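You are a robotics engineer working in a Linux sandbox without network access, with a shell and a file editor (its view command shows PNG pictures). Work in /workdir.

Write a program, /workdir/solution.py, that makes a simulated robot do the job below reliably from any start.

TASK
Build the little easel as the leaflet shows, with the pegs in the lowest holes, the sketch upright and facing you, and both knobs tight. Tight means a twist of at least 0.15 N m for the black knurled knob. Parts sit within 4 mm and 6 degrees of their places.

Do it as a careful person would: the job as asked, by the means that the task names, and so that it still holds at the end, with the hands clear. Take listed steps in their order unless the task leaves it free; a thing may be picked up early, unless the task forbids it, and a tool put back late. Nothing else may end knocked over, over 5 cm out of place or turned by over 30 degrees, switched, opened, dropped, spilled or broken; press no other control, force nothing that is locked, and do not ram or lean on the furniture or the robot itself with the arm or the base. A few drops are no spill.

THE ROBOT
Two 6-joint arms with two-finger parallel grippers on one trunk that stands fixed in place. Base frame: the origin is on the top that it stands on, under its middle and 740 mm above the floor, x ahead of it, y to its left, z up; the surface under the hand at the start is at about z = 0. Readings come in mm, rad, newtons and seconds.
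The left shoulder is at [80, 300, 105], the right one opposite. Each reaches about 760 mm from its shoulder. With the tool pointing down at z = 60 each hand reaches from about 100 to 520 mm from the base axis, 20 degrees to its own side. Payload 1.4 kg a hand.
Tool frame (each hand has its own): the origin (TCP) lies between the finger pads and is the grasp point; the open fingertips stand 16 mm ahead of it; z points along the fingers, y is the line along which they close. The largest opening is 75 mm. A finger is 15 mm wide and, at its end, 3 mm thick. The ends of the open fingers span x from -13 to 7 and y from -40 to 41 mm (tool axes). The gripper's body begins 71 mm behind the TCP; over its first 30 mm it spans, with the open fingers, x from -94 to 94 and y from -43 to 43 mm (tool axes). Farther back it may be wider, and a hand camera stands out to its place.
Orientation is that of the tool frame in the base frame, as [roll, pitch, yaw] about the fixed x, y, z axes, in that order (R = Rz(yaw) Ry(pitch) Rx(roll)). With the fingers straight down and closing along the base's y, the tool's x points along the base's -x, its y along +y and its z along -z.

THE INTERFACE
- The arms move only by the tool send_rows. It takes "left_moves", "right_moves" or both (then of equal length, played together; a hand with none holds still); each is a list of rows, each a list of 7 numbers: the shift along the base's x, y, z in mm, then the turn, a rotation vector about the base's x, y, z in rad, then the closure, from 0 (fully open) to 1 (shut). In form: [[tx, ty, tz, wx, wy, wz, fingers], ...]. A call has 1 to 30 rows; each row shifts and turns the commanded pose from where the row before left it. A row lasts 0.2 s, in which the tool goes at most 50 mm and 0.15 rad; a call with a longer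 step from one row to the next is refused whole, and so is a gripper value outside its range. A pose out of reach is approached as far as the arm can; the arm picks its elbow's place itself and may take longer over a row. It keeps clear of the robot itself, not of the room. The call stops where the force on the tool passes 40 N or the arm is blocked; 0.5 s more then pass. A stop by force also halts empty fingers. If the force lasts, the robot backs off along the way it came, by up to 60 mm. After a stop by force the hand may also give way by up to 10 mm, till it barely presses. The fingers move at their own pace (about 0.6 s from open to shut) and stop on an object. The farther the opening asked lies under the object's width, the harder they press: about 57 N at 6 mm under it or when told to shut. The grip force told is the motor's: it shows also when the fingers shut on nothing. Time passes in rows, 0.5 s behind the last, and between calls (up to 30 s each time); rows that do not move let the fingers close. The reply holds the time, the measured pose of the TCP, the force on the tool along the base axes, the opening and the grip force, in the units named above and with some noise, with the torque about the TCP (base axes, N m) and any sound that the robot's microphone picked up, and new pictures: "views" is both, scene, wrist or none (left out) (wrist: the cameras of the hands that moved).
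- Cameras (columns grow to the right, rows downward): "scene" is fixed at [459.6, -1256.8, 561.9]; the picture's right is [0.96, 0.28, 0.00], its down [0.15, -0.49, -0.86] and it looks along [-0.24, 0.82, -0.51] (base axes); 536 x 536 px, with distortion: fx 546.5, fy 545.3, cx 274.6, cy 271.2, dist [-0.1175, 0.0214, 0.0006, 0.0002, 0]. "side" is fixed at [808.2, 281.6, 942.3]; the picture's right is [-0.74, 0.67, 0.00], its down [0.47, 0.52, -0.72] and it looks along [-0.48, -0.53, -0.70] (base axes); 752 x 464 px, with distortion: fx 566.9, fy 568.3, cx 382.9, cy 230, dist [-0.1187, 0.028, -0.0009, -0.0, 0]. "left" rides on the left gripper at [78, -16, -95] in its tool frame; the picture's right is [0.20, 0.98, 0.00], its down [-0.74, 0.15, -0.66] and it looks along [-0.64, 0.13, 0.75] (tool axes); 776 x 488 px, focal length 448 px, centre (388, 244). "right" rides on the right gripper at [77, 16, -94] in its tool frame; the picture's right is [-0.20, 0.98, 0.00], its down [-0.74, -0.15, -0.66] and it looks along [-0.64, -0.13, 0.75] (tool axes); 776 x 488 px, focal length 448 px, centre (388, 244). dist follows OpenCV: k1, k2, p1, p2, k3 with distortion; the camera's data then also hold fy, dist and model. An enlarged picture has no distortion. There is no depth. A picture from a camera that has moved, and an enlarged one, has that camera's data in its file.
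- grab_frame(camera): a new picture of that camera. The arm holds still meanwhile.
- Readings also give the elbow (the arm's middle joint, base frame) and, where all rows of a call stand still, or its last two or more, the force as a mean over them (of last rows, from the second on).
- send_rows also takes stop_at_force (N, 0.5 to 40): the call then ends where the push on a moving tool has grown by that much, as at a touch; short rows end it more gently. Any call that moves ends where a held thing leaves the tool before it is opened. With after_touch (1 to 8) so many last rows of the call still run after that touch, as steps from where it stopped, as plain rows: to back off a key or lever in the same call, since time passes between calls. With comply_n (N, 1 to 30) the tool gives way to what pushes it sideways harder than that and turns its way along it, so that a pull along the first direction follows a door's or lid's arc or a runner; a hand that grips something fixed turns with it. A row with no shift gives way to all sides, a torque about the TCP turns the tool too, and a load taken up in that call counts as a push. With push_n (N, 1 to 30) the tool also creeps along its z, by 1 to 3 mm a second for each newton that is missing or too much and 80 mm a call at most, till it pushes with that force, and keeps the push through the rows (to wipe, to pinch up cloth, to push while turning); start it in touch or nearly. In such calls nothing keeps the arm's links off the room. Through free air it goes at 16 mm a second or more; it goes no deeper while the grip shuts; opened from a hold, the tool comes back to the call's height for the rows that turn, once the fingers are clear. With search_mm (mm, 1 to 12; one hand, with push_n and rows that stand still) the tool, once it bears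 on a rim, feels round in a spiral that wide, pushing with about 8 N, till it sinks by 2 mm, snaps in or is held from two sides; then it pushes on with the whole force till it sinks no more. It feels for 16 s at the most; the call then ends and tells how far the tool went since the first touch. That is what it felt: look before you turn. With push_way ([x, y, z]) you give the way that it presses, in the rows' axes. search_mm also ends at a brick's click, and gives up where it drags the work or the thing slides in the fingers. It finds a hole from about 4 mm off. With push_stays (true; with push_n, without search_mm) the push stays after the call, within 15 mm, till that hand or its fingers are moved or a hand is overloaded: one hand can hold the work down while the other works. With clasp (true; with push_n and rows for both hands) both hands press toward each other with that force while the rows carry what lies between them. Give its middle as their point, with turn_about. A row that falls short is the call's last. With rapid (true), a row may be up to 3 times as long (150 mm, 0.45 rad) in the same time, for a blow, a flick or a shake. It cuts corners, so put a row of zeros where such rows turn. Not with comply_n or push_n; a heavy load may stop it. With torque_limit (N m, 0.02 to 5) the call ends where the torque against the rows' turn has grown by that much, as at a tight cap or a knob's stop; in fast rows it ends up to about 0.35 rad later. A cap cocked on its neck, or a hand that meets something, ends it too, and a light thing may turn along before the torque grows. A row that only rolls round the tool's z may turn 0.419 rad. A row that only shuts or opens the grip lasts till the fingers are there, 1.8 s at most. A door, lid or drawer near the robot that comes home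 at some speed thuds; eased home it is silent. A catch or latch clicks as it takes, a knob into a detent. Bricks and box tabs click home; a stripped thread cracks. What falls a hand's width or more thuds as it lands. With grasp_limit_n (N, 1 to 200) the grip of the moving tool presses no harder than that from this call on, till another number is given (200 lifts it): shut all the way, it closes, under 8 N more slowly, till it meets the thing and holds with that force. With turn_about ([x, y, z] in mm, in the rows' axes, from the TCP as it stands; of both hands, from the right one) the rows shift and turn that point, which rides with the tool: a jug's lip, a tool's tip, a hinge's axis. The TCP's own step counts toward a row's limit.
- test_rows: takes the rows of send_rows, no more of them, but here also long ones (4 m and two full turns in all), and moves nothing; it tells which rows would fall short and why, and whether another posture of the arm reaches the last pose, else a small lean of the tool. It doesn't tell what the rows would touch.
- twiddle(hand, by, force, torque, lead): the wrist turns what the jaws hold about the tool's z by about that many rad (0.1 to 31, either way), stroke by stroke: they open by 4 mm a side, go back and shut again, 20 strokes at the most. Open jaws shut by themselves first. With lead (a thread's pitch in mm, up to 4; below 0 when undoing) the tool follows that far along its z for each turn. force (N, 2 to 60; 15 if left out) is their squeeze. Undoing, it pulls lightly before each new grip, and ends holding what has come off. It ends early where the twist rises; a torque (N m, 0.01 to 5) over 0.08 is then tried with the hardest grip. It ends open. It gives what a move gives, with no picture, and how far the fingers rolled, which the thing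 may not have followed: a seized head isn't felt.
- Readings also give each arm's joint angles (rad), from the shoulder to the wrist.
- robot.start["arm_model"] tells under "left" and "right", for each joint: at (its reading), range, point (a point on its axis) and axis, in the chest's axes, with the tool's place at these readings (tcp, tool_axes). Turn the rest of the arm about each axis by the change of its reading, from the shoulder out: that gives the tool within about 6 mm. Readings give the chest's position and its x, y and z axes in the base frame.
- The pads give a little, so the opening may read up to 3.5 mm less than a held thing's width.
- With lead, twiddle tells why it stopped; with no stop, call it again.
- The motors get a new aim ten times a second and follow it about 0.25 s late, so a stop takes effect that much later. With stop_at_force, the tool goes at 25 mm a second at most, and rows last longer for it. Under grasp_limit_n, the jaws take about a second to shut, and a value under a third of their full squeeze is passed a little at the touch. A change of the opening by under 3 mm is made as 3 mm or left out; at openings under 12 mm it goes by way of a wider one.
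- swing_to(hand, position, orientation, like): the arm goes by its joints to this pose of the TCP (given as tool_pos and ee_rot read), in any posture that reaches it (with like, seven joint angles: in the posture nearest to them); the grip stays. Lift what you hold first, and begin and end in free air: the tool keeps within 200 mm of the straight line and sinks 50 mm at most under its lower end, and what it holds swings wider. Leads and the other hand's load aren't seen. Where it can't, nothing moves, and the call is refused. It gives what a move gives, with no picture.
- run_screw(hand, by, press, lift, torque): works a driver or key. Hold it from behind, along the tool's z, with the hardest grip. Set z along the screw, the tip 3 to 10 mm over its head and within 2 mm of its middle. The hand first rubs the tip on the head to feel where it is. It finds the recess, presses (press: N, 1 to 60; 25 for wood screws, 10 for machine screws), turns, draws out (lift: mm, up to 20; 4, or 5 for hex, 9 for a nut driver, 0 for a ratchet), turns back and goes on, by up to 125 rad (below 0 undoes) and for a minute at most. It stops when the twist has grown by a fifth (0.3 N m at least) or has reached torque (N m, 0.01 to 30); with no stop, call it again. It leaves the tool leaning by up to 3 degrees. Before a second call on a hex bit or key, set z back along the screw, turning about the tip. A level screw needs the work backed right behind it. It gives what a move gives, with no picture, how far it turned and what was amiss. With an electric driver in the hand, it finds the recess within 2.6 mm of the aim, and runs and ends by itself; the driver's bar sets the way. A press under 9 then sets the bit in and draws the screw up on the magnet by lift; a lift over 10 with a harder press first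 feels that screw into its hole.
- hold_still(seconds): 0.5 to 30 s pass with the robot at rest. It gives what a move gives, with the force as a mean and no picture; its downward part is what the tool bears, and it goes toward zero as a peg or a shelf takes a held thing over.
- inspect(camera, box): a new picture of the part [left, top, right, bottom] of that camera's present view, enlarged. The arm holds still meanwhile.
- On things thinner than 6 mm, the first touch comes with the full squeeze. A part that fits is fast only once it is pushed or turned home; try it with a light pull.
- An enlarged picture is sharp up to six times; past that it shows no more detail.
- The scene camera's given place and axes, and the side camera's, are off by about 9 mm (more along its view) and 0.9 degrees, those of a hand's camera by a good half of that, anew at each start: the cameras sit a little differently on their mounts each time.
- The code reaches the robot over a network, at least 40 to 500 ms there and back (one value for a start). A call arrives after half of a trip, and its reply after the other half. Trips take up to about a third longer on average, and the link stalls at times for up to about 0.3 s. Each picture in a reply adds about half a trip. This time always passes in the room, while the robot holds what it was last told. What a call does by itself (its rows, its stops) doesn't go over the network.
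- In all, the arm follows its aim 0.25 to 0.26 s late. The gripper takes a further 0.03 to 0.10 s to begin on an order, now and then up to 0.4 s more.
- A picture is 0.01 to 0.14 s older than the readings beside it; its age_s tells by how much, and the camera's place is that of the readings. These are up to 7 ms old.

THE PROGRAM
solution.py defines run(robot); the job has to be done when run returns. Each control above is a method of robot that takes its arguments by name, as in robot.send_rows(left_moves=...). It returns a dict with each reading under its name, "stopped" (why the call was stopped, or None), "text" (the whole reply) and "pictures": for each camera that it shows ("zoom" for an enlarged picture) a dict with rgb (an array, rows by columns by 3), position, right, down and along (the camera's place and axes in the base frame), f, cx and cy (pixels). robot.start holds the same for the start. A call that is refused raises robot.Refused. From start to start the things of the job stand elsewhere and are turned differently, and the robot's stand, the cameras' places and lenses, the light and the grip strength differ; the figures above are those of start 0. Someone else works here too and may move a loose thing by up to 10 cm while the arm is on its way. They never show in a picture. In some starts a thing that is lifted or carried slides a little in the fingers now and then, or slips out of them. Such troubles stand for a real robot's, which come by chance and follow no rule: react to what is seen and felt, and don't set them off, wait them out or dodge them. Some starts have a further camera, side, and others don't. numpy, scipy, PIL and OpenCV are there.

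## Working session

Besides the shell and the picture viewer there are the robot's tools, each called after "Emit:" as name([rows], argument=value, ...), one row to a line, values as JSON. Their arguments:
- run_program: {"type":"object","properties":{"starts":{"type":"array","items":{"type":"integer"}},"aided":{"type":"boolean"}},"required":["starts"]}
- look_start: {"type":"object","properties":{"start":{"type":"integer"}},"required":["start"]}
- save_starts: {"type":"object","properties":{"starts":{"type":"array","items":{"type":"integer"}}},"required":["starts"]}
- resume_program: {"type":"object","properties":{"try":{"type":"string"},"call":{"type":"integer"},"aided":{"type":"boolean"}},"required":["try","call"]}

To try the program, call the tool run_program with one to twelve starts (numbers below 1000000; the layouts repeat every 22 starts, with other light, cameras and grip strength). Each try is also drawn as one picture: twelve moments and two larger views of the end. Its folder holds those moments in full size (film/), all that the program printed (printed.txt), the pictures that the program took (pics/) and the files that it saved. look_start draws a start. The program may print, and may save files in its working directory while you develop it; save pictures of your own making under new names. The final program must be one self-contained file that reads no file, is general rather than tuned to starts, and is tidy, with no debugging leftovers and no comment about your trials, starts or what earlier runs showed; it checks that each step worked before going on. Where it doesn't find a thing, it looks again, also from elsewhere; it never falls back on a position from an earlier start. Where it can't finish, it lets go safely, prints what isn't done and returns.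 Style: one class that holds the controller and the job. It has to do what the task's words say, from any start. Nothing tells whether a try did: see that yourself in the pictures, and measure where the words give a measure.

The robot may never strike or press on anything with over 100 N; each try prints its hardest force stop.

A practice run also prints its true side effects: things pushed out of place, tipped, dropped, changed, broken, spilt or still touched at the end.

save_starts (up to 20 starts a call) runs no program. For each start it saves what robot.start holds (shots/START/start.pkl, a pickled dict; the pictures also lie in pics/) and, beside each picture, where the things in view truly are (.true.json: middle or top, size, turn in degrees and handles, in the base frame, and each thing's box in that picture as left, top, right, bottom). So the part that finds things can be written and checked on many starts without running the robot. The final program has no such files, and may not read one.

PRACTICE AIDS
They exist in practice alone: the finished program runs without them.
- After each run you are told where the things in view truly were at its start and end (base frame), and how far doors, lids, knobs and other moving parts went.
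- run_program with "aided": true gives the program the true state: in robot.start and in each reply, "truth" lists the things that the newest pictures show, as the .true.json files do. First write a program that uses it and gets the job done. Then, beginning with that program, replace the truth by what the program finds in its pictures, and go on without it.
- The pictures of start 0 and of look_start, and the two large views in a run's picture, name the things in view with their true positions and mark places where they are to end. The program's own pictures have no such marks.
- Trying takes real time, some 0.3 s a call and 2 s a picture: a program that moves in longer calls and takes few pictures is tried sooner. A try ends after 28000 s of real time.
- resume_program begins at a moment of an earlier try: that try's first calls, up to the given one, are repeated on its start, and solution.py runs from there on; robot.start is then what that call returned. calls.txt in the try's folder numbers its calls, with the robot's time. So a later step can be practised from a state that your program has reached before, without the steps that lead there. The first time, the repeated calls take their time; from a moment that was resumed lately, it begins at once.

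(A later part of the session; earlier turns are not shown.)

```bash
cd /workdir && cat job.py
```

```text
from core import *


class Job(Core):
    def __init__(self, robot):
        super().__init__(robot)
        self.current = self.spot = self.origin = None
        self.calibrated = self.retrying = self.unseen = False
        self.mends = dict.fromkeys(ORDER, 0)
        self.tight, self.settled, self.stuck = set(), set(), []
        self.see_fingers(make_view(robot.start["pictures"]["right"]) | {"camera": "right"})
        self.spread_to(0)

    # ------------------------------------------------------------ finding

    def seek(self, view):
        """Refines the known things from a view, and seeks the lost ones in it."""
        self.orient(view)
        self.study(view, self.known())
        for name in PARTS:
            if name in self.lost and name != "leaflet":
                if self.resight(view, name) or name != "sketch" and self.find(view, name):
                    del self.lost[name]
            if "holder" in self.lost:
                break

    def resight(self, view, name):
        """Whether a view plainly shows a lost thing where it is thought to be after all."""
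        return (self.study(view, [name]).get(name, 0) > 0.85
                and self.match(view, [name])["pieces"] > 10 + np.ptp(WIRES[kind(name)], axis=0).max() / 6)

    def survey(self, pan):
        """Looks over the table, stretch by stretch, till nothing is lost."""
        for q in SURVEY[[1, 0, 2, 3, 4]]:
            q = q + np.radians([pan + heading(self.pose("holder")), 0, 0, 0, 0, 0])
            if self.lost and self.clearance(q, self.obstacles(), self.width, self.carried())[0] > 20:
                self.travel(chain(q)[6], 35)
                self.seek(self.picture("right"))
            if "holder" in self.lost:
                self.pursue()
            if "holder" in self.lost:
                break
            if "leaflet" in self.lost:
                self.find_leaflet()

    def pursue(self):
        """Looks for lost things round where they were last seen."""
        for name, attempt in product(PARTS, range(3)):
            if self.lost.get(name) is not None:
                area = corners(-130, 130, -130, 130, 0, 20) + self.lost[name] * [1, 1, 0]
                self.behold(area, Z + np.r_[self.random.normal(size=2), 0] * attempt / 3)
                if attempt == 2 and name in self.lost:
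                    self.lost[name] = None

    def behold(self, points, toward, skip=()):
        """Looks at these points of the room from about that side."""
        self.withdraw()
        self.travel(self.viewpoint(points, toward, skip), 35)
        self.seek(self.picture("right"))

    def calibrate(self):
        """Sees the things from several sides, which shows where the cameras are and how the arm errs."""
        for camera in list(self.fixed):
            before = self.cover.copy(), dict(self.local)
            view = self.picture(camera, np.r_[self.outline("plinth"), self.outline("holder")])
            self.orient(view)
            shares = self.study(view, self.known())
            if sum(share > 0.75 for share in shares.values()) < max(len(shares) / 2, 2):
                self.cover, self.local = before
                self.fixed.remove(camera)
        for name, angle in (("plinth", 0), ("plinth", 120), ("holder", -60)):
            self.behold(self.outline(name), apply(turn(Z, angle), [0.6, 0, 1]), [name])
        self.find_leaflet()
        self.calibrated = True

    def regard(self, name):
        """Looks at a part with every camera; gives the shares of its edges that they show."""
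        names = self.company(name)
        looks = [self.look(names)] + [self.look(names, camera, self.outline(name)) for camera in self.fixed]
        return [shares[name] for shares in looks if name in shares]

    def confirm(self, name):
        """Looks at a part from up to three sides. It is lost if they show that it is not there."""
        shares = []
        for _ in range(3):
            self.loosen(name, 0.5)
            toward = Z + np.r_[self.random.normal(size=2), 0] * (1 if self.parent[name] else 0.3)
            self.withdraw()
            self.travel(self.viewpoint(self.outline(name), toward, [name]), 35)
            shares += self.regard(name)
            if max(shares, default=0) > 0.75:
                return
        if max(shares, default=1) < SEEN and not self.pinned(name):
            self.lost[name] = self.outline(name).mean(0)
            if name != "sketch":
                self.believe(name, None, UNSEEN, np.ones(6))
            raise Setback(f"the {name} is not where it should be")

    def lose(self, name):
        self.lost[name] = self.outline(name).mean(0)
        raise Setback(f"the {name} is not where it was")

    def miss(self, looks):
        """Gives up for lost a loose thing that these looks clearly do not show, nor a closer one."""
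        for name in PARTS:
            best = max((shares[name] for shares in looks if name in shares), default=1)
            if best < 0.4 and self.parent[name] is None and name not in ("holder", "leaflet") and not self.retrying:
                if not any(self.look([name], camera, self.outline(name)).get(name, 0) > 0.7 for camera in self.fixed):
                    self.lose(name)

    def review(self):
        """Checks with the fixed cameras that the loose things still lie where they did."""
        points = np.concatenate([self.outline(name) for name in ["plinth"] + ORDER])
        self.miss([self.look(self.known(), camera, points) for camera in self.fixed])

    def locate(self):
        """Seeks what is lost, ever less strictly: round where it was, and all over the table."""
        for pan, self.lenience in ((0, 0), (35, 0), (0, 0.05), (14, 0.05), (-14, 0.1), (0, 0.16), (45, 0.16)):
            self.pursue()
            if set(self.lost) - {"leaflet"}:
                self.survey(pan)
        if set(self.lost) - {"leaflet"}:
            raise Failure(f"nowhere to be seen: {', '.join(self.lost)}")

    # ------------------------------------------------------------ planning

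    def mounted(self, name):
        return self.parent[name] == HOSTS[name] and name not in self.lost

    def pinned(self, name):
        """Whether a part is on, and held there by one that came later."""
        return self.mounted(name) and any(self.mounted(other) for other in PINNED_BY.get(name, ()))

    def seat(self, name):
        """Where a part belongs, going by the parts that carry it."""
        if name in BARS:
            level = np.clip(self.pose(name)[2, 3], SEATS[name][2, 3], 225)
            a, b = (apply(self.local[f"upright {i}"], level * Z) for i in (1, 2))
            return self.pose("plinth") @ flat(*(a + b)[:2] / 2, np.degrees(np.arctan2(a[0] - b[0], b[1] - a[1]))) @ SEATS[name]
        T = self.pose(HOSTS[name]) @ inv(SEATS.get(HOSTS[name], np.eye(4))) @ SEATS[name]
        if name in KNOBS:
            return T @ shift(*apply(inv(T) @ self.pose(f"upright {name[-1]}"), 231 * Z)[:2])
        return T

    def options(self, name):
        """A part's grasps in all its alike turns, with their costs."""
        cost, G = map(np.array, zip(*GRASPS[kind(name)]))
        return np.repeat(cost[:, None], len(alike(name)), axis=1), alike(name) @ G[:, None]

    def pick_strain(self, name, T, G, cost, obstacles):
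        """The cost of each grasp for taking a part from this pose, or for putting it there."""
        tool, width = (T @ G).reshape(-1, 4, 4), held_width(name, G.reshape(-1, 4, 4)[0]) + 14
        cost = cost.ravel() + np.where((tool[:, 2, 2] < -0.3) & (np.abs(tool[:, 2, 1]) < 0.4), 0, np.inf)
        poses = np.stack([tool, tool @ shift(z=-45), shift(z=40) @ tool], axis=1)
        if obstacles is not None:
            screens = [planes for solids, _, _ in obstacles for planes in solids]
            top = apply(T, WIRES[kind(name)]).mean(0) + 12 * Z
            cost += sum(4 * behind((poses[:, i] @ MOUNT)[:, :3, 3], top, screens, -8) for i in (0, 1))
        return self.strain(poses, obstacles, width, cost).reshape(G.shape[:-2])

    def seat_strain(self, name, G, cost, plinth):
        """The cost of each grasp for bringing a part to its seat, with the plinth at this pose."""
        placed = {"plinth": plinth} | {other: plinth @ SEATS[other] for other in ORDER[:ORDER.index(name)]}
        seat, lead, width = plinth @ SEATS[name], LEADS[kind(name)], WIDTHS[kind(name)]
        tool = G.reshape(-1, 4, 4)
        poses = np.stack([seat @ tool, seat @ shift(z=lead.entry + lead.clear + 14) @ tool, seat @ tool @ shift(z=-30)], axis=1)
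        return self.strain(poses, self.obstacles([name], placed), width + 8, cost.ravel()).reshape(cost.shape)

    def floor_room(self, name, poses):
        """For each pose of a part, how near it comes to other things on the table, or to the table's edge."""
        others = [self.outline(other) for other in PARTS if not self.rides(other, name)]
        points = np.concatenate(others + [skin(corners(-50, 50, -100, 100, 0, 5) + STAND, 15)])
        local = np.einsum("nji,nmj->nmi", poses[:, :3, :3], points[points[:, 2] < 32] - poses[:, None, :3, 3])
        low, high = WIRES[kind(name)].min(0), WIRES[kind(name)].max(0)
        room = (np.abs(local - (low + high) / 2) - (high - low) / 2).max(2).min(1)
        forward = (inv(self.pose("holder")) @ poses)[:, 0] @ np.c_[corners(*np.c_[low, high].ravel()), np.ones(8)].T
        beyond = forward.max(1) - 320
        return np.minimum(room, np.maximum(30 - beyond / 2, -beyond) if name == "plinth" else 10 - beyond)

    def plan(self, name):
        """How to take a part: the grasp, its roll, and its alike turn for the seat or else a spot where to take it anew."""
        T, (cost, G) = self.pose(name), self.options(name)
        picks = self.pick_strain(name, T, G, cost, self.obstacles([name]))
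        seats = self.seat_strain(name, G, 0 * cost, self.pose("plinth"))
        way = np.abs(joints(T @ G)[:, :, None] - joints(self.pose("plinth") @ SEATS[name] @ G)[:, None]).sum(-1)
        total = picks[:, :, None] + seats[:, None] + 0.15 * way
        if np.isfinite(total.min()):
            i, a, b = np.unravel_index(total.argmin(), total.shape)
            return G[i, a], np.eye(4), G[i, a] @ inv(G[i, b]), None
        first, roll = G, np.eye(4)
        if np.isinf(picks.min()) and kind(name) in ("trough", "upright", *BARS):
            far, first, rolls = map(np.array, zip(*far_grasps(name, T)))
            picks = self.pick_strain(name, T, rolls @ first, far, self.obstacles([name]))
            first, picks, roll = first[picks.argmin()], picks.min(keepdims=True), rolls[picks.argmin()]
        elif np.isinf(picks.min()) and kind(name) == "brace":
            first, picks = RIGHTING, self.pick_strain(name, T, RIGHTING, np.zeros(len(RIGHTING)), self.obstacles([name]))
        if np.isinf(picks.min() + seats.min()):
            raise Setback(f"no grasp on the {name} suits")
        G, spot = self.regrasp(name, cheapest(first, picks), cheapest(G, seats + cost))
        return G, roll, np.eye(4), spot

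    def regrasp(self, name, first, second):
        """One of the first grasps, and a spot where to leave the part for one of the second, or else in easy reach."""
        T, obstacles = self.pose(name), self.obstacles([name])
        lying = shift(-T[0, 3], -T[1, 3], -self.outline(name)[:, 2].min()) @ T
        if kind(name) == "brace":
            lying, first = np.eye(4), (first[0], first[1] + 3 * (first[0][:, :3, 1] @ second[0][0, :3, 1] < 0))
        spots = np.array([flat(*STAND[:2], pan) @ flat(reach, 0, yaw) @ lying
                          for reach in range(220, 501, 30) for pan in range(-78, 71, 8) for yaw in range(0, 360, 15)])
        spots = spots[(inv(self.pose("holder")) @ spots)[:, 0, 3] > 0]
        room = self.floor_room(name, spots)
        spots, rough = spots[room > 12], 50 / (room[room > 12] - 6)
        reach, *ways = (np.linalg.norm(spots[:, :2, 3] - point[:2], axis=1)
                        for point in (STAND, T[:, 3], self.pose("plinth")[:, 3]))
        rough, interim = rough + sum(ways) / 400, 30 + np.abs(reach - 340) / 15
        down, up = (self.pick_strain(name, np.eye(4), spots[:, None] @ G, np.tile(cost, (len(spots), 1)), None).min(1)
                    for G, cost in (first, second))
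        base, best = rough + down + np.minimum(up, interim), (np.inf, None, None)
        for number, i in enumerate(np.argsort(base)[:400]):
            if base[i] < best[0] - 1 - number / 30:
                down, up = (self.pick_strain(name, spots[i], G, cost, obstacles) for G, cost in (first, second))
                best = min(best, (rough[i] + down.min() + min(up.min(), interim[i]), first[0][down.argmin()], spots[i]),
                           key=lambda item: item[0])
        if best[1] is None:
            raise Setback(f"there is no spot to take the {name} anew")
        self.log("regrasp", name, round(best[0], 1), best[2][:2, 3], round(heading(best[2])))
        return best[1:]

    # ------------------------------------------------------------ taking and leaving

    def company(self, name, T=None):
        """A part, after the big things near it that help to place it in a picture."""
        at = (self.pose(name) if T is None else T)[:3, 3]
        near = [other for other in ("plinth", "holder", "upright 1", "upright 2", "ledge", "sketch", "clamp", "rail")
                if other != name and other not in self.lost and np.linalg.norm(self.outline(other) - at, axis=1).min() < 130]
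        return near + [name]

    def expect(self, name, names, needed=SEEN):
        """Looks at things, among them a part that has to be where it is thought to be."""
        shares = self.look(names)
        if shares.get(name, 1) < needed:
            if self.parent[name] is None:
                self.lose(name)
            raise Setback(f"the {name} does not show as it should")
        self.miss([shares])

    def reach(self, name, G, width, spare=14):
        """Brings the open fingers round a part."""
        goal = self.pose(name) @ G
        mm, degrees = gap(self.pose("hand"), goal)
        if mm < 45 and self.pose("hand")[:3, 1] @ goal[:3, 1] > 0.98 and self.width > width + 3:
            self.aim = self.reading
            self.follow([between(self.pose("hand"), goal, share) for share in np.linspace(0, 1, int(max(mm, degrees) / 5) + 2)[1:]])
            self.look(self.company(name))
        else:
            self.withdraw()
            self.spread_to(width + spare)
            self.travel(self.short_of(goal, 45))
            self.expect(name, self.known(), SEEN if self.retrying or self.parent[name] else 0.75)
            nearer = self.pose(name) @ G @ shift(z=-22)
            self.go(nearer if self.slack(joints(nearer)) > 0 else between(self.pose("hand"), self.pose(name) @ G, 0.5))
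            self.expect(name, self.company(name))
            if spare < 10:
                self.settle(self.pose(name) @ G @ shift(z=-12), 0.9, 4)
            self.go(self.pose(name) @ G, 8)
        self.settle(self.pose(name) @ G, 1.3)
< truncated lines 267-581 >
... name):
        """Turns a knob in strokes till it lies on the rail and has resisted twice running."""
        self.current, resisted = name, 0
        for number in range(48):
            if number == 0 or resisted:
                (span, start), G = max(((self.sweep(name, G), G) for G in TWISTS), key=lambda item: item[0][0] - 15 * item[1][2, 2])
            if number % 4 == 0 or resisted:
                self.reach(name, inv(self.pose(name)) @ self.seat(name) @ shift(z=self.off_seat(name)[2]) @ turn(Z, start) @ G, 30)
            near = self.off_seat(name)[2] + THREAD < 1
            for first, last in pairwise(np.linspace(start, start - span, 3 if near else 2)):
                stopped = self.stroke(name, G, first, last, 5 if near else 8)
                if stopped:
                    break
            resisted = resisted + 1 if stopped and first == start else int(stopped)
            self.spread_to(42)
            if stopped:
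                self.send([self.aim, self.reading @ shift(z=-35)], 15)
            else:
                self.swing(name, G, start - span, start, 8)
            if resisted > (1 if near else 3):
                return self.tight.add(name)
        raise Setback(f"the {name} does not get tight")

    # ------------------------------------------------------------ turning the easel

    def carrying(self, T):
        """Where the easel's parts are if its plinth has this pose."""
        return {name: T @ self.relation("plinth", name)[0] for name in self.load("plinth")}

    def work_pose(self, names, front):
        """Where the plinth is to stand for these parts, with its front at about this angle to the arm."""
        now, goals = self.pose("plinth"), []
        for reach, pan, more in product(range(280, 421, 15), range(-32, 60, 4), (-18, -12, -6, 0, 6)):
            x, y = (flat(*STAND[:2], pan) @ shift(reach))[:2, 3]
            goals.append((abs(reach - 340) / 50 + abs(more) / 8 + (more < -6) + np.hypot(x - now[0, 3], y - now[1, 3]) / 100,
                          x, y, pan + front + more))
        goals = np.array(goals)
        poses = np.array([flat(*goal[1:]) for goal in goals])
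        cost = goals[:, 0] + 50 / self.floor_room("plinth", poses).clip(0.1)
        grasps, best, fitting = [(name, *self.options(name)) for name in names], (np.inf, None), 0
        for i in np.argsort(cost)[:700]:
            if cost[i] > min(best[0] - 2.2 * len(names), 12) or fitting > 30:
                break
            strain = 0.0
            for number, (name, price, G) in enumerate(grasps):
                strain += self.seat_strain(name, G, price, poses[i]).min()
                if np.isinf(strain):
                    grasps.insert(0, grasps.pop(number))
                    break
            else:
                strain += min(price for _, _, price in self.holds(poses[i])) / 2
                best = min(best, (cost[i] + strain, goals[i, 1:]), key=lambda item: item[0])
                fitting += np.isfinite(strain)
        if best[1] is None:
            raise Setback("there is no room to turn the easel")
        return best[1]

    def ways_to(self, goal):
        """Rows of poses that take the plinth to a place and heading, each with a cost that grows near other things."""
        now = self.pose("plinth")
        start = np.array([*now[:2, 3], goal[2] + wrap(heading(now) - goal[2] - 60) + 60])
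        share, ways = np.linspace(0, 1, 21)[:, None], []
        for attempt in range(60):
            aside = self.random.normal(size=3) * [1, 1, 0.3] * np.sqrt(attempt) * 7
            way = np.array([flat(*pose) for pose in start + share * (goal - start) + 4 * share * (1 - share) * aside])
            least = (self.floor_room("plinth", way) + 30 * (1 - share[:, 0]) ** 8).min()
            ways.append((0.6 * max(18 - least, 0) + np.abs(aside).sum() / 60, way))
        return sorted(ways, key=lambda item: item[0])

    def haul(self, goal):
        """The part to hold, the grasp and the poses that take the easel as far toward a goal as one hold can."""
        best = np.inf, None
        for number, (rough, way) in enumerate(self.ways_to(goal)):
            if rough + number / 6 - 14 < best[0] and rough < 25:
                worst = 0
                for step, T in enumerate(way[::4]):
                    holds = self.holds(T)
                    worst = np.maximum(worst, [cost for _, _, cost in holds])
                    if not np.isfinite(worst.min()):
                        break
                    if step:
                        best = min(best, (rough + worst.min() - 4 * step, (*holds[worst.argmin()][:2], way[:4 * step + 1])),
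                                   key=lambda item: item[0])
        return best[1]

    def holds(self, T):
        """The ways to hold the easel with its plinth at this pose: the part held, the grasp and its cost."""
        holds = []
        for name in [name for name in ORDER[1:3] if self.mounted(name)] or ["plinth"]:
            width, spare, grasps = HANDLES[kind(name)]
            cost, G = map(np.array, zip(*grasps))
            placed = self.carrying(T)
            poses = np.stack([placed[name] @ G, placed[name] @ G @ shift(z=-40)], axis=1)
            holds += zip([name] * len(G), G, self.strain(poses, self.obstacles([name], placed), width + spare, cost))
        return holds

    def slide(self, goal):
        """Slides the easel, in as many holds as it takes, to a place and heading."""
        for _ in range(5):
            mm, degrees = gap(self.pose("plinth"), flat(*goal))
            haul = (mm > 18 or degrees > 5) and self.haul(goal)
            if not haul:
                return
            name, G, way = haul
            width, spare, _ = HANDLES[kind(name)]
            self.log("slide", name, len(way), goal, G[:3, 3])
            self.reach(name, G, width, spare)
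            self.shut(name, width)
            self.attach("plinth", "hand")
            self.follow([self.holding("plinth", T) for T in way[1:]], 10)
            lag = inv(self.pose("plinth")) @ way[-1]
            self.follow([self.holding("plinth", way[-1] @ between(np.eye(4), lag, 0.8))], 8)
            T = self.pose("plinth")
            self.relax()
            self.grip(width + spare)
            self.believe("plinth", None, flat(*T[:2, 3], heading(T)), spread([5, 5, 0.3], [0.1, 0.1, 3]))
            self.go(self.pose("hand") @ shift(z=-45))
            self.look(["plinth"] + self.company("plinth")[:-1])

    def askew(self, T):
        """By how many degrees, clockwise, a plinth at this pose has to turn to face the robot."""
        return wrap(heading(T) - np.degrees(np.arctan2(-T[1, 3], -T[0, 3])) - 140) + 140

    def swivelled(self, pivot, angle):
        """The poses through which the plinth goes as it turns clockwise about one of its points."""
        return np.array([self.pose("plinth") @ about(pivot, turn(Z, -part)) for part in range(0, angle + 1, 5)])

    def best_shove(self):
        """The push that best turns the easel toward the robot: the tool's pose on it, point, way, pivot and angle."""
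        options = []
        for (point, way, pivot), angle in product(SHOVES, (15, 30, 45, 60)):
            poses = self.swivelled(pivot, angle)
            room = self.floor_room("plinth", poses)
            cost = (abs(self.askew(poses[-1]) - 5) + 3 * np.clip(35 - room[2:], 0, None).max()
                    + abs(np.linalg.norm(poses[-1, :3, 3] - STAND) - 340) / 4 + 40 * self.stuck.count(pivot))
            if room.min() > min(room[0] - 4, 15):
                options.append((cost, np.array(point), way, pivot, angle))
        for _, point, way, pivot, angle in sorted(options, key=lambda option: option[0]):
            with suppress(Setback):
                return self.poke("plinth", point, way, self.swivelled(pivot, angle)[-1]), point, way, pivot, angle
        raise Setback("there is no room to turn the easel")

    def sight_easel(self):
        """Finds the easel, as one piece, after a push; tells whether a camera has shown it."""
        seen, names = False, self.load("plinth")
        for camera in ["right"] + self.fixed:
            view = self.picture(camera, None if camera == "right" else np.concatenate([self.outline(name) for name in names]))
            found = self.match(view, names)
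            self.log("   easel", camera, round(found["share"], 2), found["pieces"], round(found["odds"], 1))
            if found["share"] > 0.75 and found["pieces"] > 30:
                self.accept(view, "plinth", found, 0.7, 0.3)
                seen = True
        return seen

    def shove(self, G, point, way, pivot):
        """Pushes the easel round by 15 degrees, and sees where it has got to; tells whether the push can go on."""
        start = self.pose("plinth")
        poses = [pressing(T @ G, apply(T, point), T[:3, :3] @ way, 7) for T in self.swivelled(pivot, 15)[1:]]
        stopped = self.follow(poses, 9, stop_at_force=24)
        tip = apply(self.pose("hand"), 16 * Z)
        T = min((start @ about(pivot, turn(Z, -angle)) for angle in range(14)), key=lambda T: np.linalg.norm(apply(T @ G, 16 * Z) - tip))
        self.believe("plinth", None, T, spread([6, 6, 0.3], [0.1, 0.1, 3]))
        self.unseen = not self.sight_easel()
        T, ahead = self.pose("plinth"), self.swivelled(pivot, 15)[-1:]
        self.log("shoved", np.round(untwist(inv(start) @ T) * [1, 1, 1, 57, 57, 57], 1), (inv(T) @ self.pose("hand") - G)[:3, 3])
        if stopped or wrap(heading(start) - heading(T)) < 6:
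            self.stuck.append(pivot)
            return False
        return (not self.unseen and self.askew(T) >= ASKEW and gap(self.pose("hand"), T @ G)[0] < 20
                and self.floor_room("plinth", ahead)[0] > 12
                and np.isfinite(self.strain((ahead @ G)[None], self.obstacles(["plinth"], self.carrying(ahead[0])))[0]))

    def face_robot(self):
        """Swivels the easel by pushes near its plinth's corners till it faces the robot."""
        for _ in range(12):
            if self.askew(self.pose("plinth")) < ASKEW:
                return
            G, point, way, pivot, angle = self.best_shove()
            self.log("shove", pivot, angle, self.askew(self.pose("plinth")))
            self.approach("plinth", G, way)
            for _ in range(angle // 15):
                if not self.shove(G, point, way, pivot):
                    break
            self.relax(15)
            self.go(frame(self.pose("plinth")[:3, :3] @ (-10 * way)) @ self.pose("hand") @ shift(z=-30))
            if self.unseen:
                self.confirm("plinth")
        raise Setback("the easel does not come round to face the robot")

    # ------------------------------------------------------------ the whole job

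    def make_room(self, name):
        """Slides the easel to where the arm can fit this part and those that follow."""
        names, front = next(stage for stage in STAGES if name in stage[0])
        T, (cost, G) = self.pose("plinth"), self.options(name)
        angle = wrap(heading(T) - np.degrees(np.arctan2(*(T[:3, 3] - STAND)[1::-1])) - front)
        if name == names[0] and front and abs(angle) > 12 or not np.isfinite(self.seat_strain(name, G, cost, T).min()):
            self.review()
            self.slide(self.work_pose(names[names.index(name):], front))

    def secure(self, name):
        """Mounts a part unless it is on, and sees to it that it sits."""
        self.current = name
        if not self.mounted(name):
            if not self.load():
                self.make_room(name)
            self.mount_part(name)
            self.retrying = False
        for _ in range(4):
            if not self.sits(name) and self.mends[name] < 4:
                self.mend(name)
        if self.sits(name) and kind(name) in ("trough", "brace", "peg"):
            self.settled.add(name)

    def work(self):
        """Goes through all that is not done yet."""
        self.locate()
        if not self.calibrated:
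            self.calibrate()
        for name in ORDER:
            self.secure(name)
        for name in KNOBS:
            if name not in self.tight:
                self.tighten(name)
        self.face_robot()
        self.jolt()
        for side in (1, -1):
            self.behold(np.r_[self.outline("plinth"), self.outline("rail")], self.pose("plinth")[:3, :3] @ [1, side, 1], self.load("plinth"))
        for name in ORDER:
            self.secure(name)

    def recover(self):
        """Gets the hand clear after a setback and finds out how things stand."""
        self.retrying = True
        self.send([], 1)
        for name in self.load()[:1]:
            if name == "plinth":
                T = self.pose(name)
                self.grip(self.width + 8)
                self.lay(name, flat(*T[:2, 3], heading(T)), 8, 5)
            elif self.width < WIDTHS[kind(name)] - 4.5:
                self.lost[name] = self.outline(name).mean(0)
                if np.hypot(*self.off_seat(name)[:2]) < 15:
                    self.believe(name, HOSTS[name], inv(self.pose(HOSTS[name])) @ self.seat(name), spread([2, 2, 5], 2))
                else:
                    self.lay(name, self.origin if name in STOWED else UNSEEN, 3, 3)
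            elif self.engaged(name):
                return self.release(name)
            else:
                self.loosen(name)
                self.go(shift(z=20) @ self.pose("hand") @ shift(z=-10))
        if not self.load():
            self.grip(min(self.width + 8, 75))
            self.withdraw()
        self.locate()
        self.jolt()
        self.confirm("plinth")
        if self.current and not self.load():
            self.confirm(self.current)

    def undone(self):
        return ([f"the {name} is not in its place" for name in ORDER if not (self.mounted(name) and self.sits(name))]
                + [f"the {name} is not tight" for name in KNOBS if name not in self.tight]
                + ["the sketch does not face the robot"] * bool(abs(self.askew(self.pose("plinth"))) > 40))

    def retreat(self):
        """Puts back what the hand holds, and takes the hand away from the work."""
        for name in self.load()[:1]:
            self.put_down(name, self.origin)
        self.withdraw()
        self.travel(chain(SURVEY[0])[6], 35)

    def run(self):
        self.robot.send_rows(left_moves=[[0.0] * 6 + [1.0]])  # shut, the idle hand leaves more room
        for attempt in range(16):
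            try:
                if attempt:
                    self.recover()
                self.work()
                break
            except (Setback, ValueError, self.robot.Refused) as setback:
                print(f"setback: {setback}")
            except Failure as failure:
                print(failure)
                break
        try:
            self.retreat()
        except (Setback, self.robot.Refused) as setback:
            print(f"setback: {setback}")
        print("; ".join(self.undone()) or "the easel is built")
```

```bash
cd /workdir && sed -n 265,585p job.py
```

```text
            self.go(self.pose(name) @ G, 8)
        self.settle(self.pose(name) @ G, 1.3)

    def shut(self, name, width):
        if not -4.5 < self.grip(0, 25 if width == WIDTHS["trough"] else 200) - width < 2:
            raise Setback(f"the fingers missed the {name}")

    def take(self, name, G, roll, turned):
        """Takes a part, which then lies flat between the pads, and lifts it."""
        self.reach(name, roll @ G, held_width(name, G), 14 + gap(roll, np.eye(4))[1] / 5)
        self.shut(name, held_width(name, G))
        self.origin = self.pose(name) @ turned
        self.local[name] = self.local[name] @ roll
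        self.attach(name, "hand")
        A = adjoint(G) * spread([0.5, 2, 0.5], [1.5, 1, 1.5])
        self.cover[self.slot[name], self.slot[name]] += A @ A.T
        A = adjoint(inv(G))
        self.absorb("hand", name, inv(G), A.T @ np.diag(spread([30, 0.3, 30], [0.5, 30, 0.5]) ** -2) @ A)
        self.attach(name, "hand", turned)
        if not self.engaged(name):
            self.go(shift(z=40) @ self.pose("hand"), 10)

    def holding(self, name, T):
        """The tool's pose that has the held part at this pose."""
        return T @ inv(self.local[name])

    def check_hold(self, name, slip):
        """Allows for a slip of the held part."""
        if self.width < WIDTHS[kind(name)] - 4.5:
            raise Setback(f"the {name} has slipped out")
        self.loosen(name, slip)

    def withdraw(self):
        """Draws the open fingers back while they are near anything, or round it."""
        for _ in range(2):
            T = self.pose("hand")
            goals = [T @ shift(z=-35), T @ shift(z=-55), shift(z=25) @ T @ shift(z=-35), shift(z=45) @ T]
            q = joints(np.array([between(T, goal, share) for goal in goals for share in np.linspace(0, 1, 6)]))
            room = np.minimum(*(self.clearance(q, self.obstacles(), width, self.carried(), 15.0) for width in (0, self.width)))
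            room = np.where(self.slack(q) > min(self.slack(q[0]), 0) - 1, room, -20).reshape(len(goals), -1)
            merit = room[:, -1] - room[0, 0] + 3 * (room.min(1) - room[0, 0]) - [0, 1, 3, 5]
            if room[0, 0] > 9 or merit.max() < 1:
                return
            self.go(goals[merit.argmax()])

    def put_down(self, name, spot):
        self.travel(self.holding(name, shift(z=25) @ spot))
        self.check_hold(name, 0.25)
        self.miss([self.look(self.known())])
        self.go(self.holding(name, shift(z=3) @ spot))
        self.settle(self.holding(name, shift(z=3) @ spot), 1.5, 1)
        self.follow([self.holding(name, shift(z=-2) @ spot)], 3)
        T = self.pose(name)
        self.relax()
        self.grip(held_width(name, inv(self.local[name])) + 10)
        self.lay(name, shift(*(T - spot)[:2, 3]) @ spot, 2, 2)
        self.look(self.company(name))

    def fetch(self, name):
        """Gets a part into the hand so that it can be brought to its seat."""
        for _ in range(3):
            if self.parent[name] != "hand":
                *hold, self.spot = self.plan(name)
                self.take(name, *hold)
            if self.spot is None:
                return
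            self.put_down(name, self.spot)
        raise Setback(f"the {name} cannot be taken as its seat needs")

    # ------------------------------------------------------------ fitting

    def off_seat(self, name):
        d = untwist(inv(self.seat(name)) @ self.pose(name))
        return np.r_[d[:3], np.degrees(d[3:])]

    def engaged(self, name):
        """Whether a part has found its way in."""
        off, lead = self.off_seat(name), LEADS[kind(name)]
        higher_end = off[2] + max(abs(np.radians(off[3])) * lead.corner[1] - 2, 0)
        return -8 < higher_end < lead.entry - (lead.rise + depth_of(lead)) / 2 and np.hypot(*off[:2]) < 4

    def sits(self, name):
        """Whether a part is home. A small one that was seen there may seem further off once later parts hide it."""
        off = self.off_seat(name) / (4 if name in self.settled else 1)
        return off[2] < (2 if kind(name) == "peg" else 2.8) and np.hypot(*off[:2]) < 3.5 and np.hypot(*off[3:5]) < 6

    def look_at_seat(self, name, all_round=False, slip=0.05):
        """Looks at the held part and at where it goes, with the hand's camera or with all."""
        top = self.seat(name) @ shift(z=np.clip(self.off_seat(name)[2], 0, LEADS[kind(name)].entry))
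        points = np.r_[apply(top, corners(-30, 30, -30, 30, -50, 30)), self.outline(name)]
        self.check_hold(name, slip)
        names = self.company(name, top)
        looks = [self.look(names)]
        if all_round or name == "sketch" or min(looks[0].values(), default=0) < SEEN:
            looks += [self.look(names, camera, points) for camera in self.fixed]
        for carrier in ("plinth", "hand"):
            if max([shares[other] for shares in looks for other in shares if self.rides(other, carrier)], default=1) < SEEN:
                raise Setback(f"the {name} and the easel do not show as they should")

    def hover(self, name, pose):
        """Brings the held part to a pose, seen from its seat, by what the cameras show."""
        tip = self.local[name][:3, 3]
        self.go(self.holding(name, self.seat(name) @ pose), 10)
        for number in range(3):
            self.settle(self.holding(name, self.seat(name) @ pose), 1.0, 2, tip)
            self.look_at_seat(name, number == 0)
            miss = (inv(self.seat(name)) @ self.pose(name) - pose)[:3, 3]
            self.log("hover", name, miss)
            if np.linalg.norm(miss * [1, 1, 0.6]) < 1.5:
                break
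        self.settle(self.holding(name, self.seat(name) @ pose), 1.0, 1, tip)

    def lead(self, name, way, pace):
        """Moves the held part along a way like that of lead_in, and allows for what its touch may have shifted."""
        seat = self.seat(name)
        self.follow([pressing(self.holding(name, seat @ pose), apply(seat @ pose, point), -seat[:3, 2], depth)
                     for pose, depth, point in way], pace)
        self.jolt()

    def jolt(self):
        """Allows for what a touch may have shifted on the easel."""
        self.loosen("plinth", 0.15)
        for other in self.load("plinth"):
            self.loosen(other, 0.1 if kind(other) in ("trough", "brace", "plinth") else 0.4)
        self.bind()

    def bind(self):
        """Takes in that the uprights run through the holes of the bars that are on."""
        for (name, (height, play)), (number, y) in product(BARS.items(), enumerate(POSTS, 1)):
            if self.mounted(name):
                T, hole = self.relation(f"upright {number}", name)[0], np.array([0, y, height])
                A = adjoint(frame(-hole))[:2] / play
                self.absorb(f"upright {number}", name, shift(*-apply(T, hole)[:2]) @ T, A.T @ A)

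    def push_home(self, name):
        """Pushes a part that has found its way in down to its seat, wiggling it where it sticks."""
        before, stalls = np.inf, 0
        floor = shift(z=9 * (name == "clamp" and not self.mends[name]))
        for _ in range(12):
            now = inv(self.seat(name) @ floor) @ self.pose(name)
            left = now[2, 3]
            stalls += left > before - 2
            if left < 1.4 + 0.6 * stalls or stalls > 3 or not self.engaged(name):
                break
            before, goal = left, frame(now[:3, 3] * max(1 - LEADS[kind(name)].stroke / left, 0))
            wiggle, way = 0.7 * stalls + (kind(name) == "peg"), []
            for share in np.arange(1, 13) / 12:
                aside = wiggle * (share < 1) * np.array([np.cos(4 * np.pi * share), np.sin(4 * np.pi * share)])
                pose = frame(between(now, goal, share)[:3, 3], between(now, goal, min(3 * share, 1))[:3, :3])
                way.append((floor @ shift(*aside) @ pose, 2 * (stalls > 0 or pose[2, 3] < 0.5), np.zeros(3)))
            self.relax()
            self.lead(name, way, 6)
            self.look_at_seat(name, kind(name) == "ledge", 0.15)
            self.log("pushed", name, self.off_seat(name))

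    def insert(self, name):
        """Leads the held part into its seat."""
        lead = LEADS[kind(name)]
        ways = [lead_in(name, (x, y)) for x in lead.sides for y in WAYS]
        tools = self.seat(name) @ np.array([[way[0][0], way[-3][0]] for way in ways]) @ inv(self.local[name])
        cost = self.strain(tools, self.obstacles(), self.width)
        if not np.isfinite(cost.min()):
            cost = self.strain(tools)
        if not np.isfinite(cost.min()) and kind(name) not in ("peg", "sketch"):
            self.spot = self.origin
            raise Setback(f"the {name} lies askew in the fingers")
        if lead.rise:
            cost += [20 * (way[0][2] @ inv(self.local[name])[:3, 2] < 0) for way in ways]
        ways = [ways[i] for i in np.argsort(cost) if cost[i] <= cost.min() + 10]
        self.log("ways", cost)
        above = self.seat(name) @ shift(z=lead.clear + 14) @ ways[0][0][0]
        self.travel(self.holding(name, above))
        self.look_at_seat(name, True, 0.25)
        if lead.clear:
            self.settle(self.holding(name, self.seat(name) @ shift(z=lead.clear + 8) @ ways[0][0][0]), 2, 2, self.local[name][:3, 3])
        for attempt in range(8):
            aside = shift(*self.random.normal(size=2) * min(attempt / 3, 1))
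            way = [(aside @ pose, depth, point) for pose, depth, point in ways[attempt % len(ways)]]
            self.hover(name, way[0][0])
            self.lead(name, way[1:], 2.5)
            self.look_at_seat(name, bool(lead.rise), 0.15)
            self.log("led in", name, self.off_seat(name))
            if self.engaged(name):
                return
            self.relax()
            self.follow([self.holding(name, self.seat(name) @ shift(z=lead.entry + 5))], 6)
        raise Setback(f"the {name} does not go in")

    def release(self, name):
        """Lets go of a part in its seat and sees whether it stays there."""
        left = max(self.off_seat(name)[2], 0)
        T = inv(self.pose(HOSTS[name])) @ self.seat(name) @ shift(z=left / 2)
        if kind(name) != "peg":
            self.relax()
        self.grip(WIDTHS[kind(name)] + 10)
        self.believe(name, HOSTS[name], T, spread([1, 1, 2 + left / 2], 1.5))
        self.jolt()
        self.go(self.pose("hand") @ shift(z=-40))
        if max(self.regard(name), default=0) < 0.75:
            self.confirm(name)

    def mount_part(self, name):
        self.settled.discard(name)
        self.fetch(name)
        if name in KNOBS:
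            span, start = self.sweep(name, inv(self.local[name]))
            self.attach(name, "hand", turn(Z, -start))
        if not self.engaged(name):
            self.insert(name)
        self.push_home(name)
        if not self.engaged(name):
            raise Setback(f"the {name} has come out again")
        if name in KNOBS:
            self.swing(name, inv(self.local[name]), 0, -span, 8)
        self.release(name)

    def mend(self, name):
        """Has a second look at a part that seems not to sit right, and helps it home."""
        self.confirm(name)
        if self.sits(name):
            return
        self.mends[name] += 1
        self.log("MEND", name, self.off_seat(name))
        if kind(name) == "peg":
            self.nudge(name, 55 * Z, -Z, self.off_seat(name)[2] + 1)
        elif name == "clamp" and (self.mends[name] != 3 or self.pinned(name)):
            beside = apply(self.relation("clamp", "sketch")[0], 100 * Z)[0] - 19
            way = -X * np.copysign(1, beside) * (-1 if self.mends[name] == 2 and abs(beside) < 1.5 else 1)
            self.nudge("sketch", 15 * Y + 58 * Z - 3 * way, way, 3.2 + 0.58 * abs(beside))
            self.loosen(name)
        elif not self.pinned(name):
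            return self.mount_part(name)
        self.regard(name)

    def poke(self, name, point, way, end=None):
        """The tool's pose on a part for pushing a point of it along a way, and on to a pose, with the shut fingers."""
        T = self.pose(name)
        R = Rotation.random(12000, random_state=self.random).as_matrix()
        R = R[R[:, :, 2] @ way > (0.57 if kind(name) == "peg" else 0.34)]
        tips = R @ corners(-7, 4.5, -3.3, 3.3, 16, 16).T
        ahead = way @ tips
        weight = np.exp(ahead - ahead.max(1, keepdims=True))
        touch = (tips * weight[:, None]).sum(2) / weight.sum(1, keepdims=True)
        G = np.tile(np.eye(4), (len(R), 1, 1))
        G[:, :3] = np.concatenate([R, (point - touch - np.outer(ahead.max(1) - touch @ way, way))[:, :, None]], axis=2)
        poses = np.stack([T @ frame(6 * way) @ G, T @ frame(-10 * way) @ G @ shift(z=-25)], axis=1)
        cost = 2 * (1 - R[:, :, 2] @ way) + 0.15 * np.abs(joints(T @ G) - self.angles()).sum(1)
        if end is not None:
            poses = np.stack([poses[:, 1], T @ G], axis=1)
            cost = self.strain((end @ G)[:, None], cost=cost)
        best = np.argsort(self.strain(poses, cost=cost))[:150 if end is None else 500]
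        cost = self.strain(poses[best], self.obstacles([name]), 0, cost[best])
        if end is not None:
            # The wrist gives under the push, so that the hand comes nearer to the easel than its tips do.
            leads = np.array([np.eye(4), frame(24 * way), frame(14 * way + 10 * cross(way, Z)), frame(14 * way - 10 * cross(way, Z))])
            cost = self.strain(end @ leads @ G[best, None], self.obstacles([name], self.carrying(end)), 0, cost)
        if not np.isfinite(cost.min()):
            raise Setback(f"the fingertips cannot get at the {name}")
        return G[best[cost.argmin()]]

    def approach(self, name, G, way):
        """Brings the shut fingertips to just short of their place on a part."""
        self.withdraw()
        if self.width > 3 and self.grip(0) > 3:
            raise Setback("something is between the fingers")
        self.travel(self.pose(name) @ frame(-10 * way) @ G @ shift(z=-25))
        self.look(self.company(name))
        self.go(self.pose(name) @ frame(-6 * way) @ G, 10)
        self.settle(self.pose(name) @ frame(-6 * way) @ G, 2, 1, 16 * Z)

    def nudge(self, name, point, way, depth):
        """Pushes a point of a part that far along a way, both given in the part's axes."""
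        G = self.poke(name, point, way)
        self.approach(name, G, way)
        T = self.pose(name)
        self.follow([T @ G, pressing(T @ frame(depth * way) @ G, apply(T, point), T[:3, :3] @ way, 2)], 2.5)
        self.follow([T @ frame(-10 * way) @ G @ shift(z=-25)], 10)
        self.jolt()
        self.loosen(name)

    # ------------------------------------------------------------ the knobs
    # The wrist cannot point straight down this high, so it swings round the knob's axis instead of rolling.

    def sweep(self, name, G):
        """The widest swing round a knob that the tool can make in a grasp: how wide, and where it starts."""
        angles = np.arange(0, 360, 4)
        q = joints(np.array([[self.seat(name) @ turn(Z, angle) @ shift(z=up) @ G for up in (-THREAD, 5)] for angle in angles]))
        free = (self.clearance(q[:, 0], self.obstacles([name]), 42, far=8.0) > 3.5) & (self.slack(q).min(1) > 5)
        length, last = max((np.argmin(np.r_[np.roll(free[::-1], -i), False]), -i) for i in range(len(free)))
        if length < 6:
            raise Setback(f"the wrist cannot turn the {name}")
        return 4 * (length - 1), angles[last - 1]

    def swing(self, name, G, start, end, pace, **options):
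        """Swings the tool round a knob's axis, from one angle to another, once the fingers are where they are to be."""
        T = self.seat(name) @ shift(z=self.off_seat(name)[2])
        angles = np.linspace(start, end, int(abs(end - start) / pace) + 2)
        return self.send([self.aim] + [self.as_read(T @ turn(Z, angle) @ G) for angle in angles[1:]], 21, **options)

    def stroke(self, name, G, start, end, pace):
        """Grips a knob and turns it; tells whether it resisted."""
        before = self.pose("rail")
        self.spread_to(0)
        stopped = self.swing(name, G, start, end, pace, torque_limit=0.22)
        if not -4.5 < self.width - WIDTHS["knob"] < 2:
            raise Setback(f"the fingers missed the {name}")
        self.local[name] = self.local[name] @ shift(z=(end - start) / 360 * (self.off_seat(name)[2] > -THREAD))
        self.loosen(name, 0.2)
        self.log("stroke", name, start, end, stopped, round(self.off_seat(name)[2] + THREAD, 2))
        if stopped or pace < 8:
            A = adjoint(self.relation("plinth", name)[0])[:, 5] * 0.12
            self.cover[self.slot["plinth"], self.slot["plinth"]] += np.outer(A, A)
            self.jolt()
            self.look(self.company(name))
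        return bool(stopped) or wrap(heading(before) - heading(self.pose("rail"))) > 6

    def tighten(self, name):
        """Turns a knob in strokes till it lies on the rail and has resisted twice running."""
        self.current, resisted = name, 0
        for number in range(48):
            if number == 0 or resisted:
```

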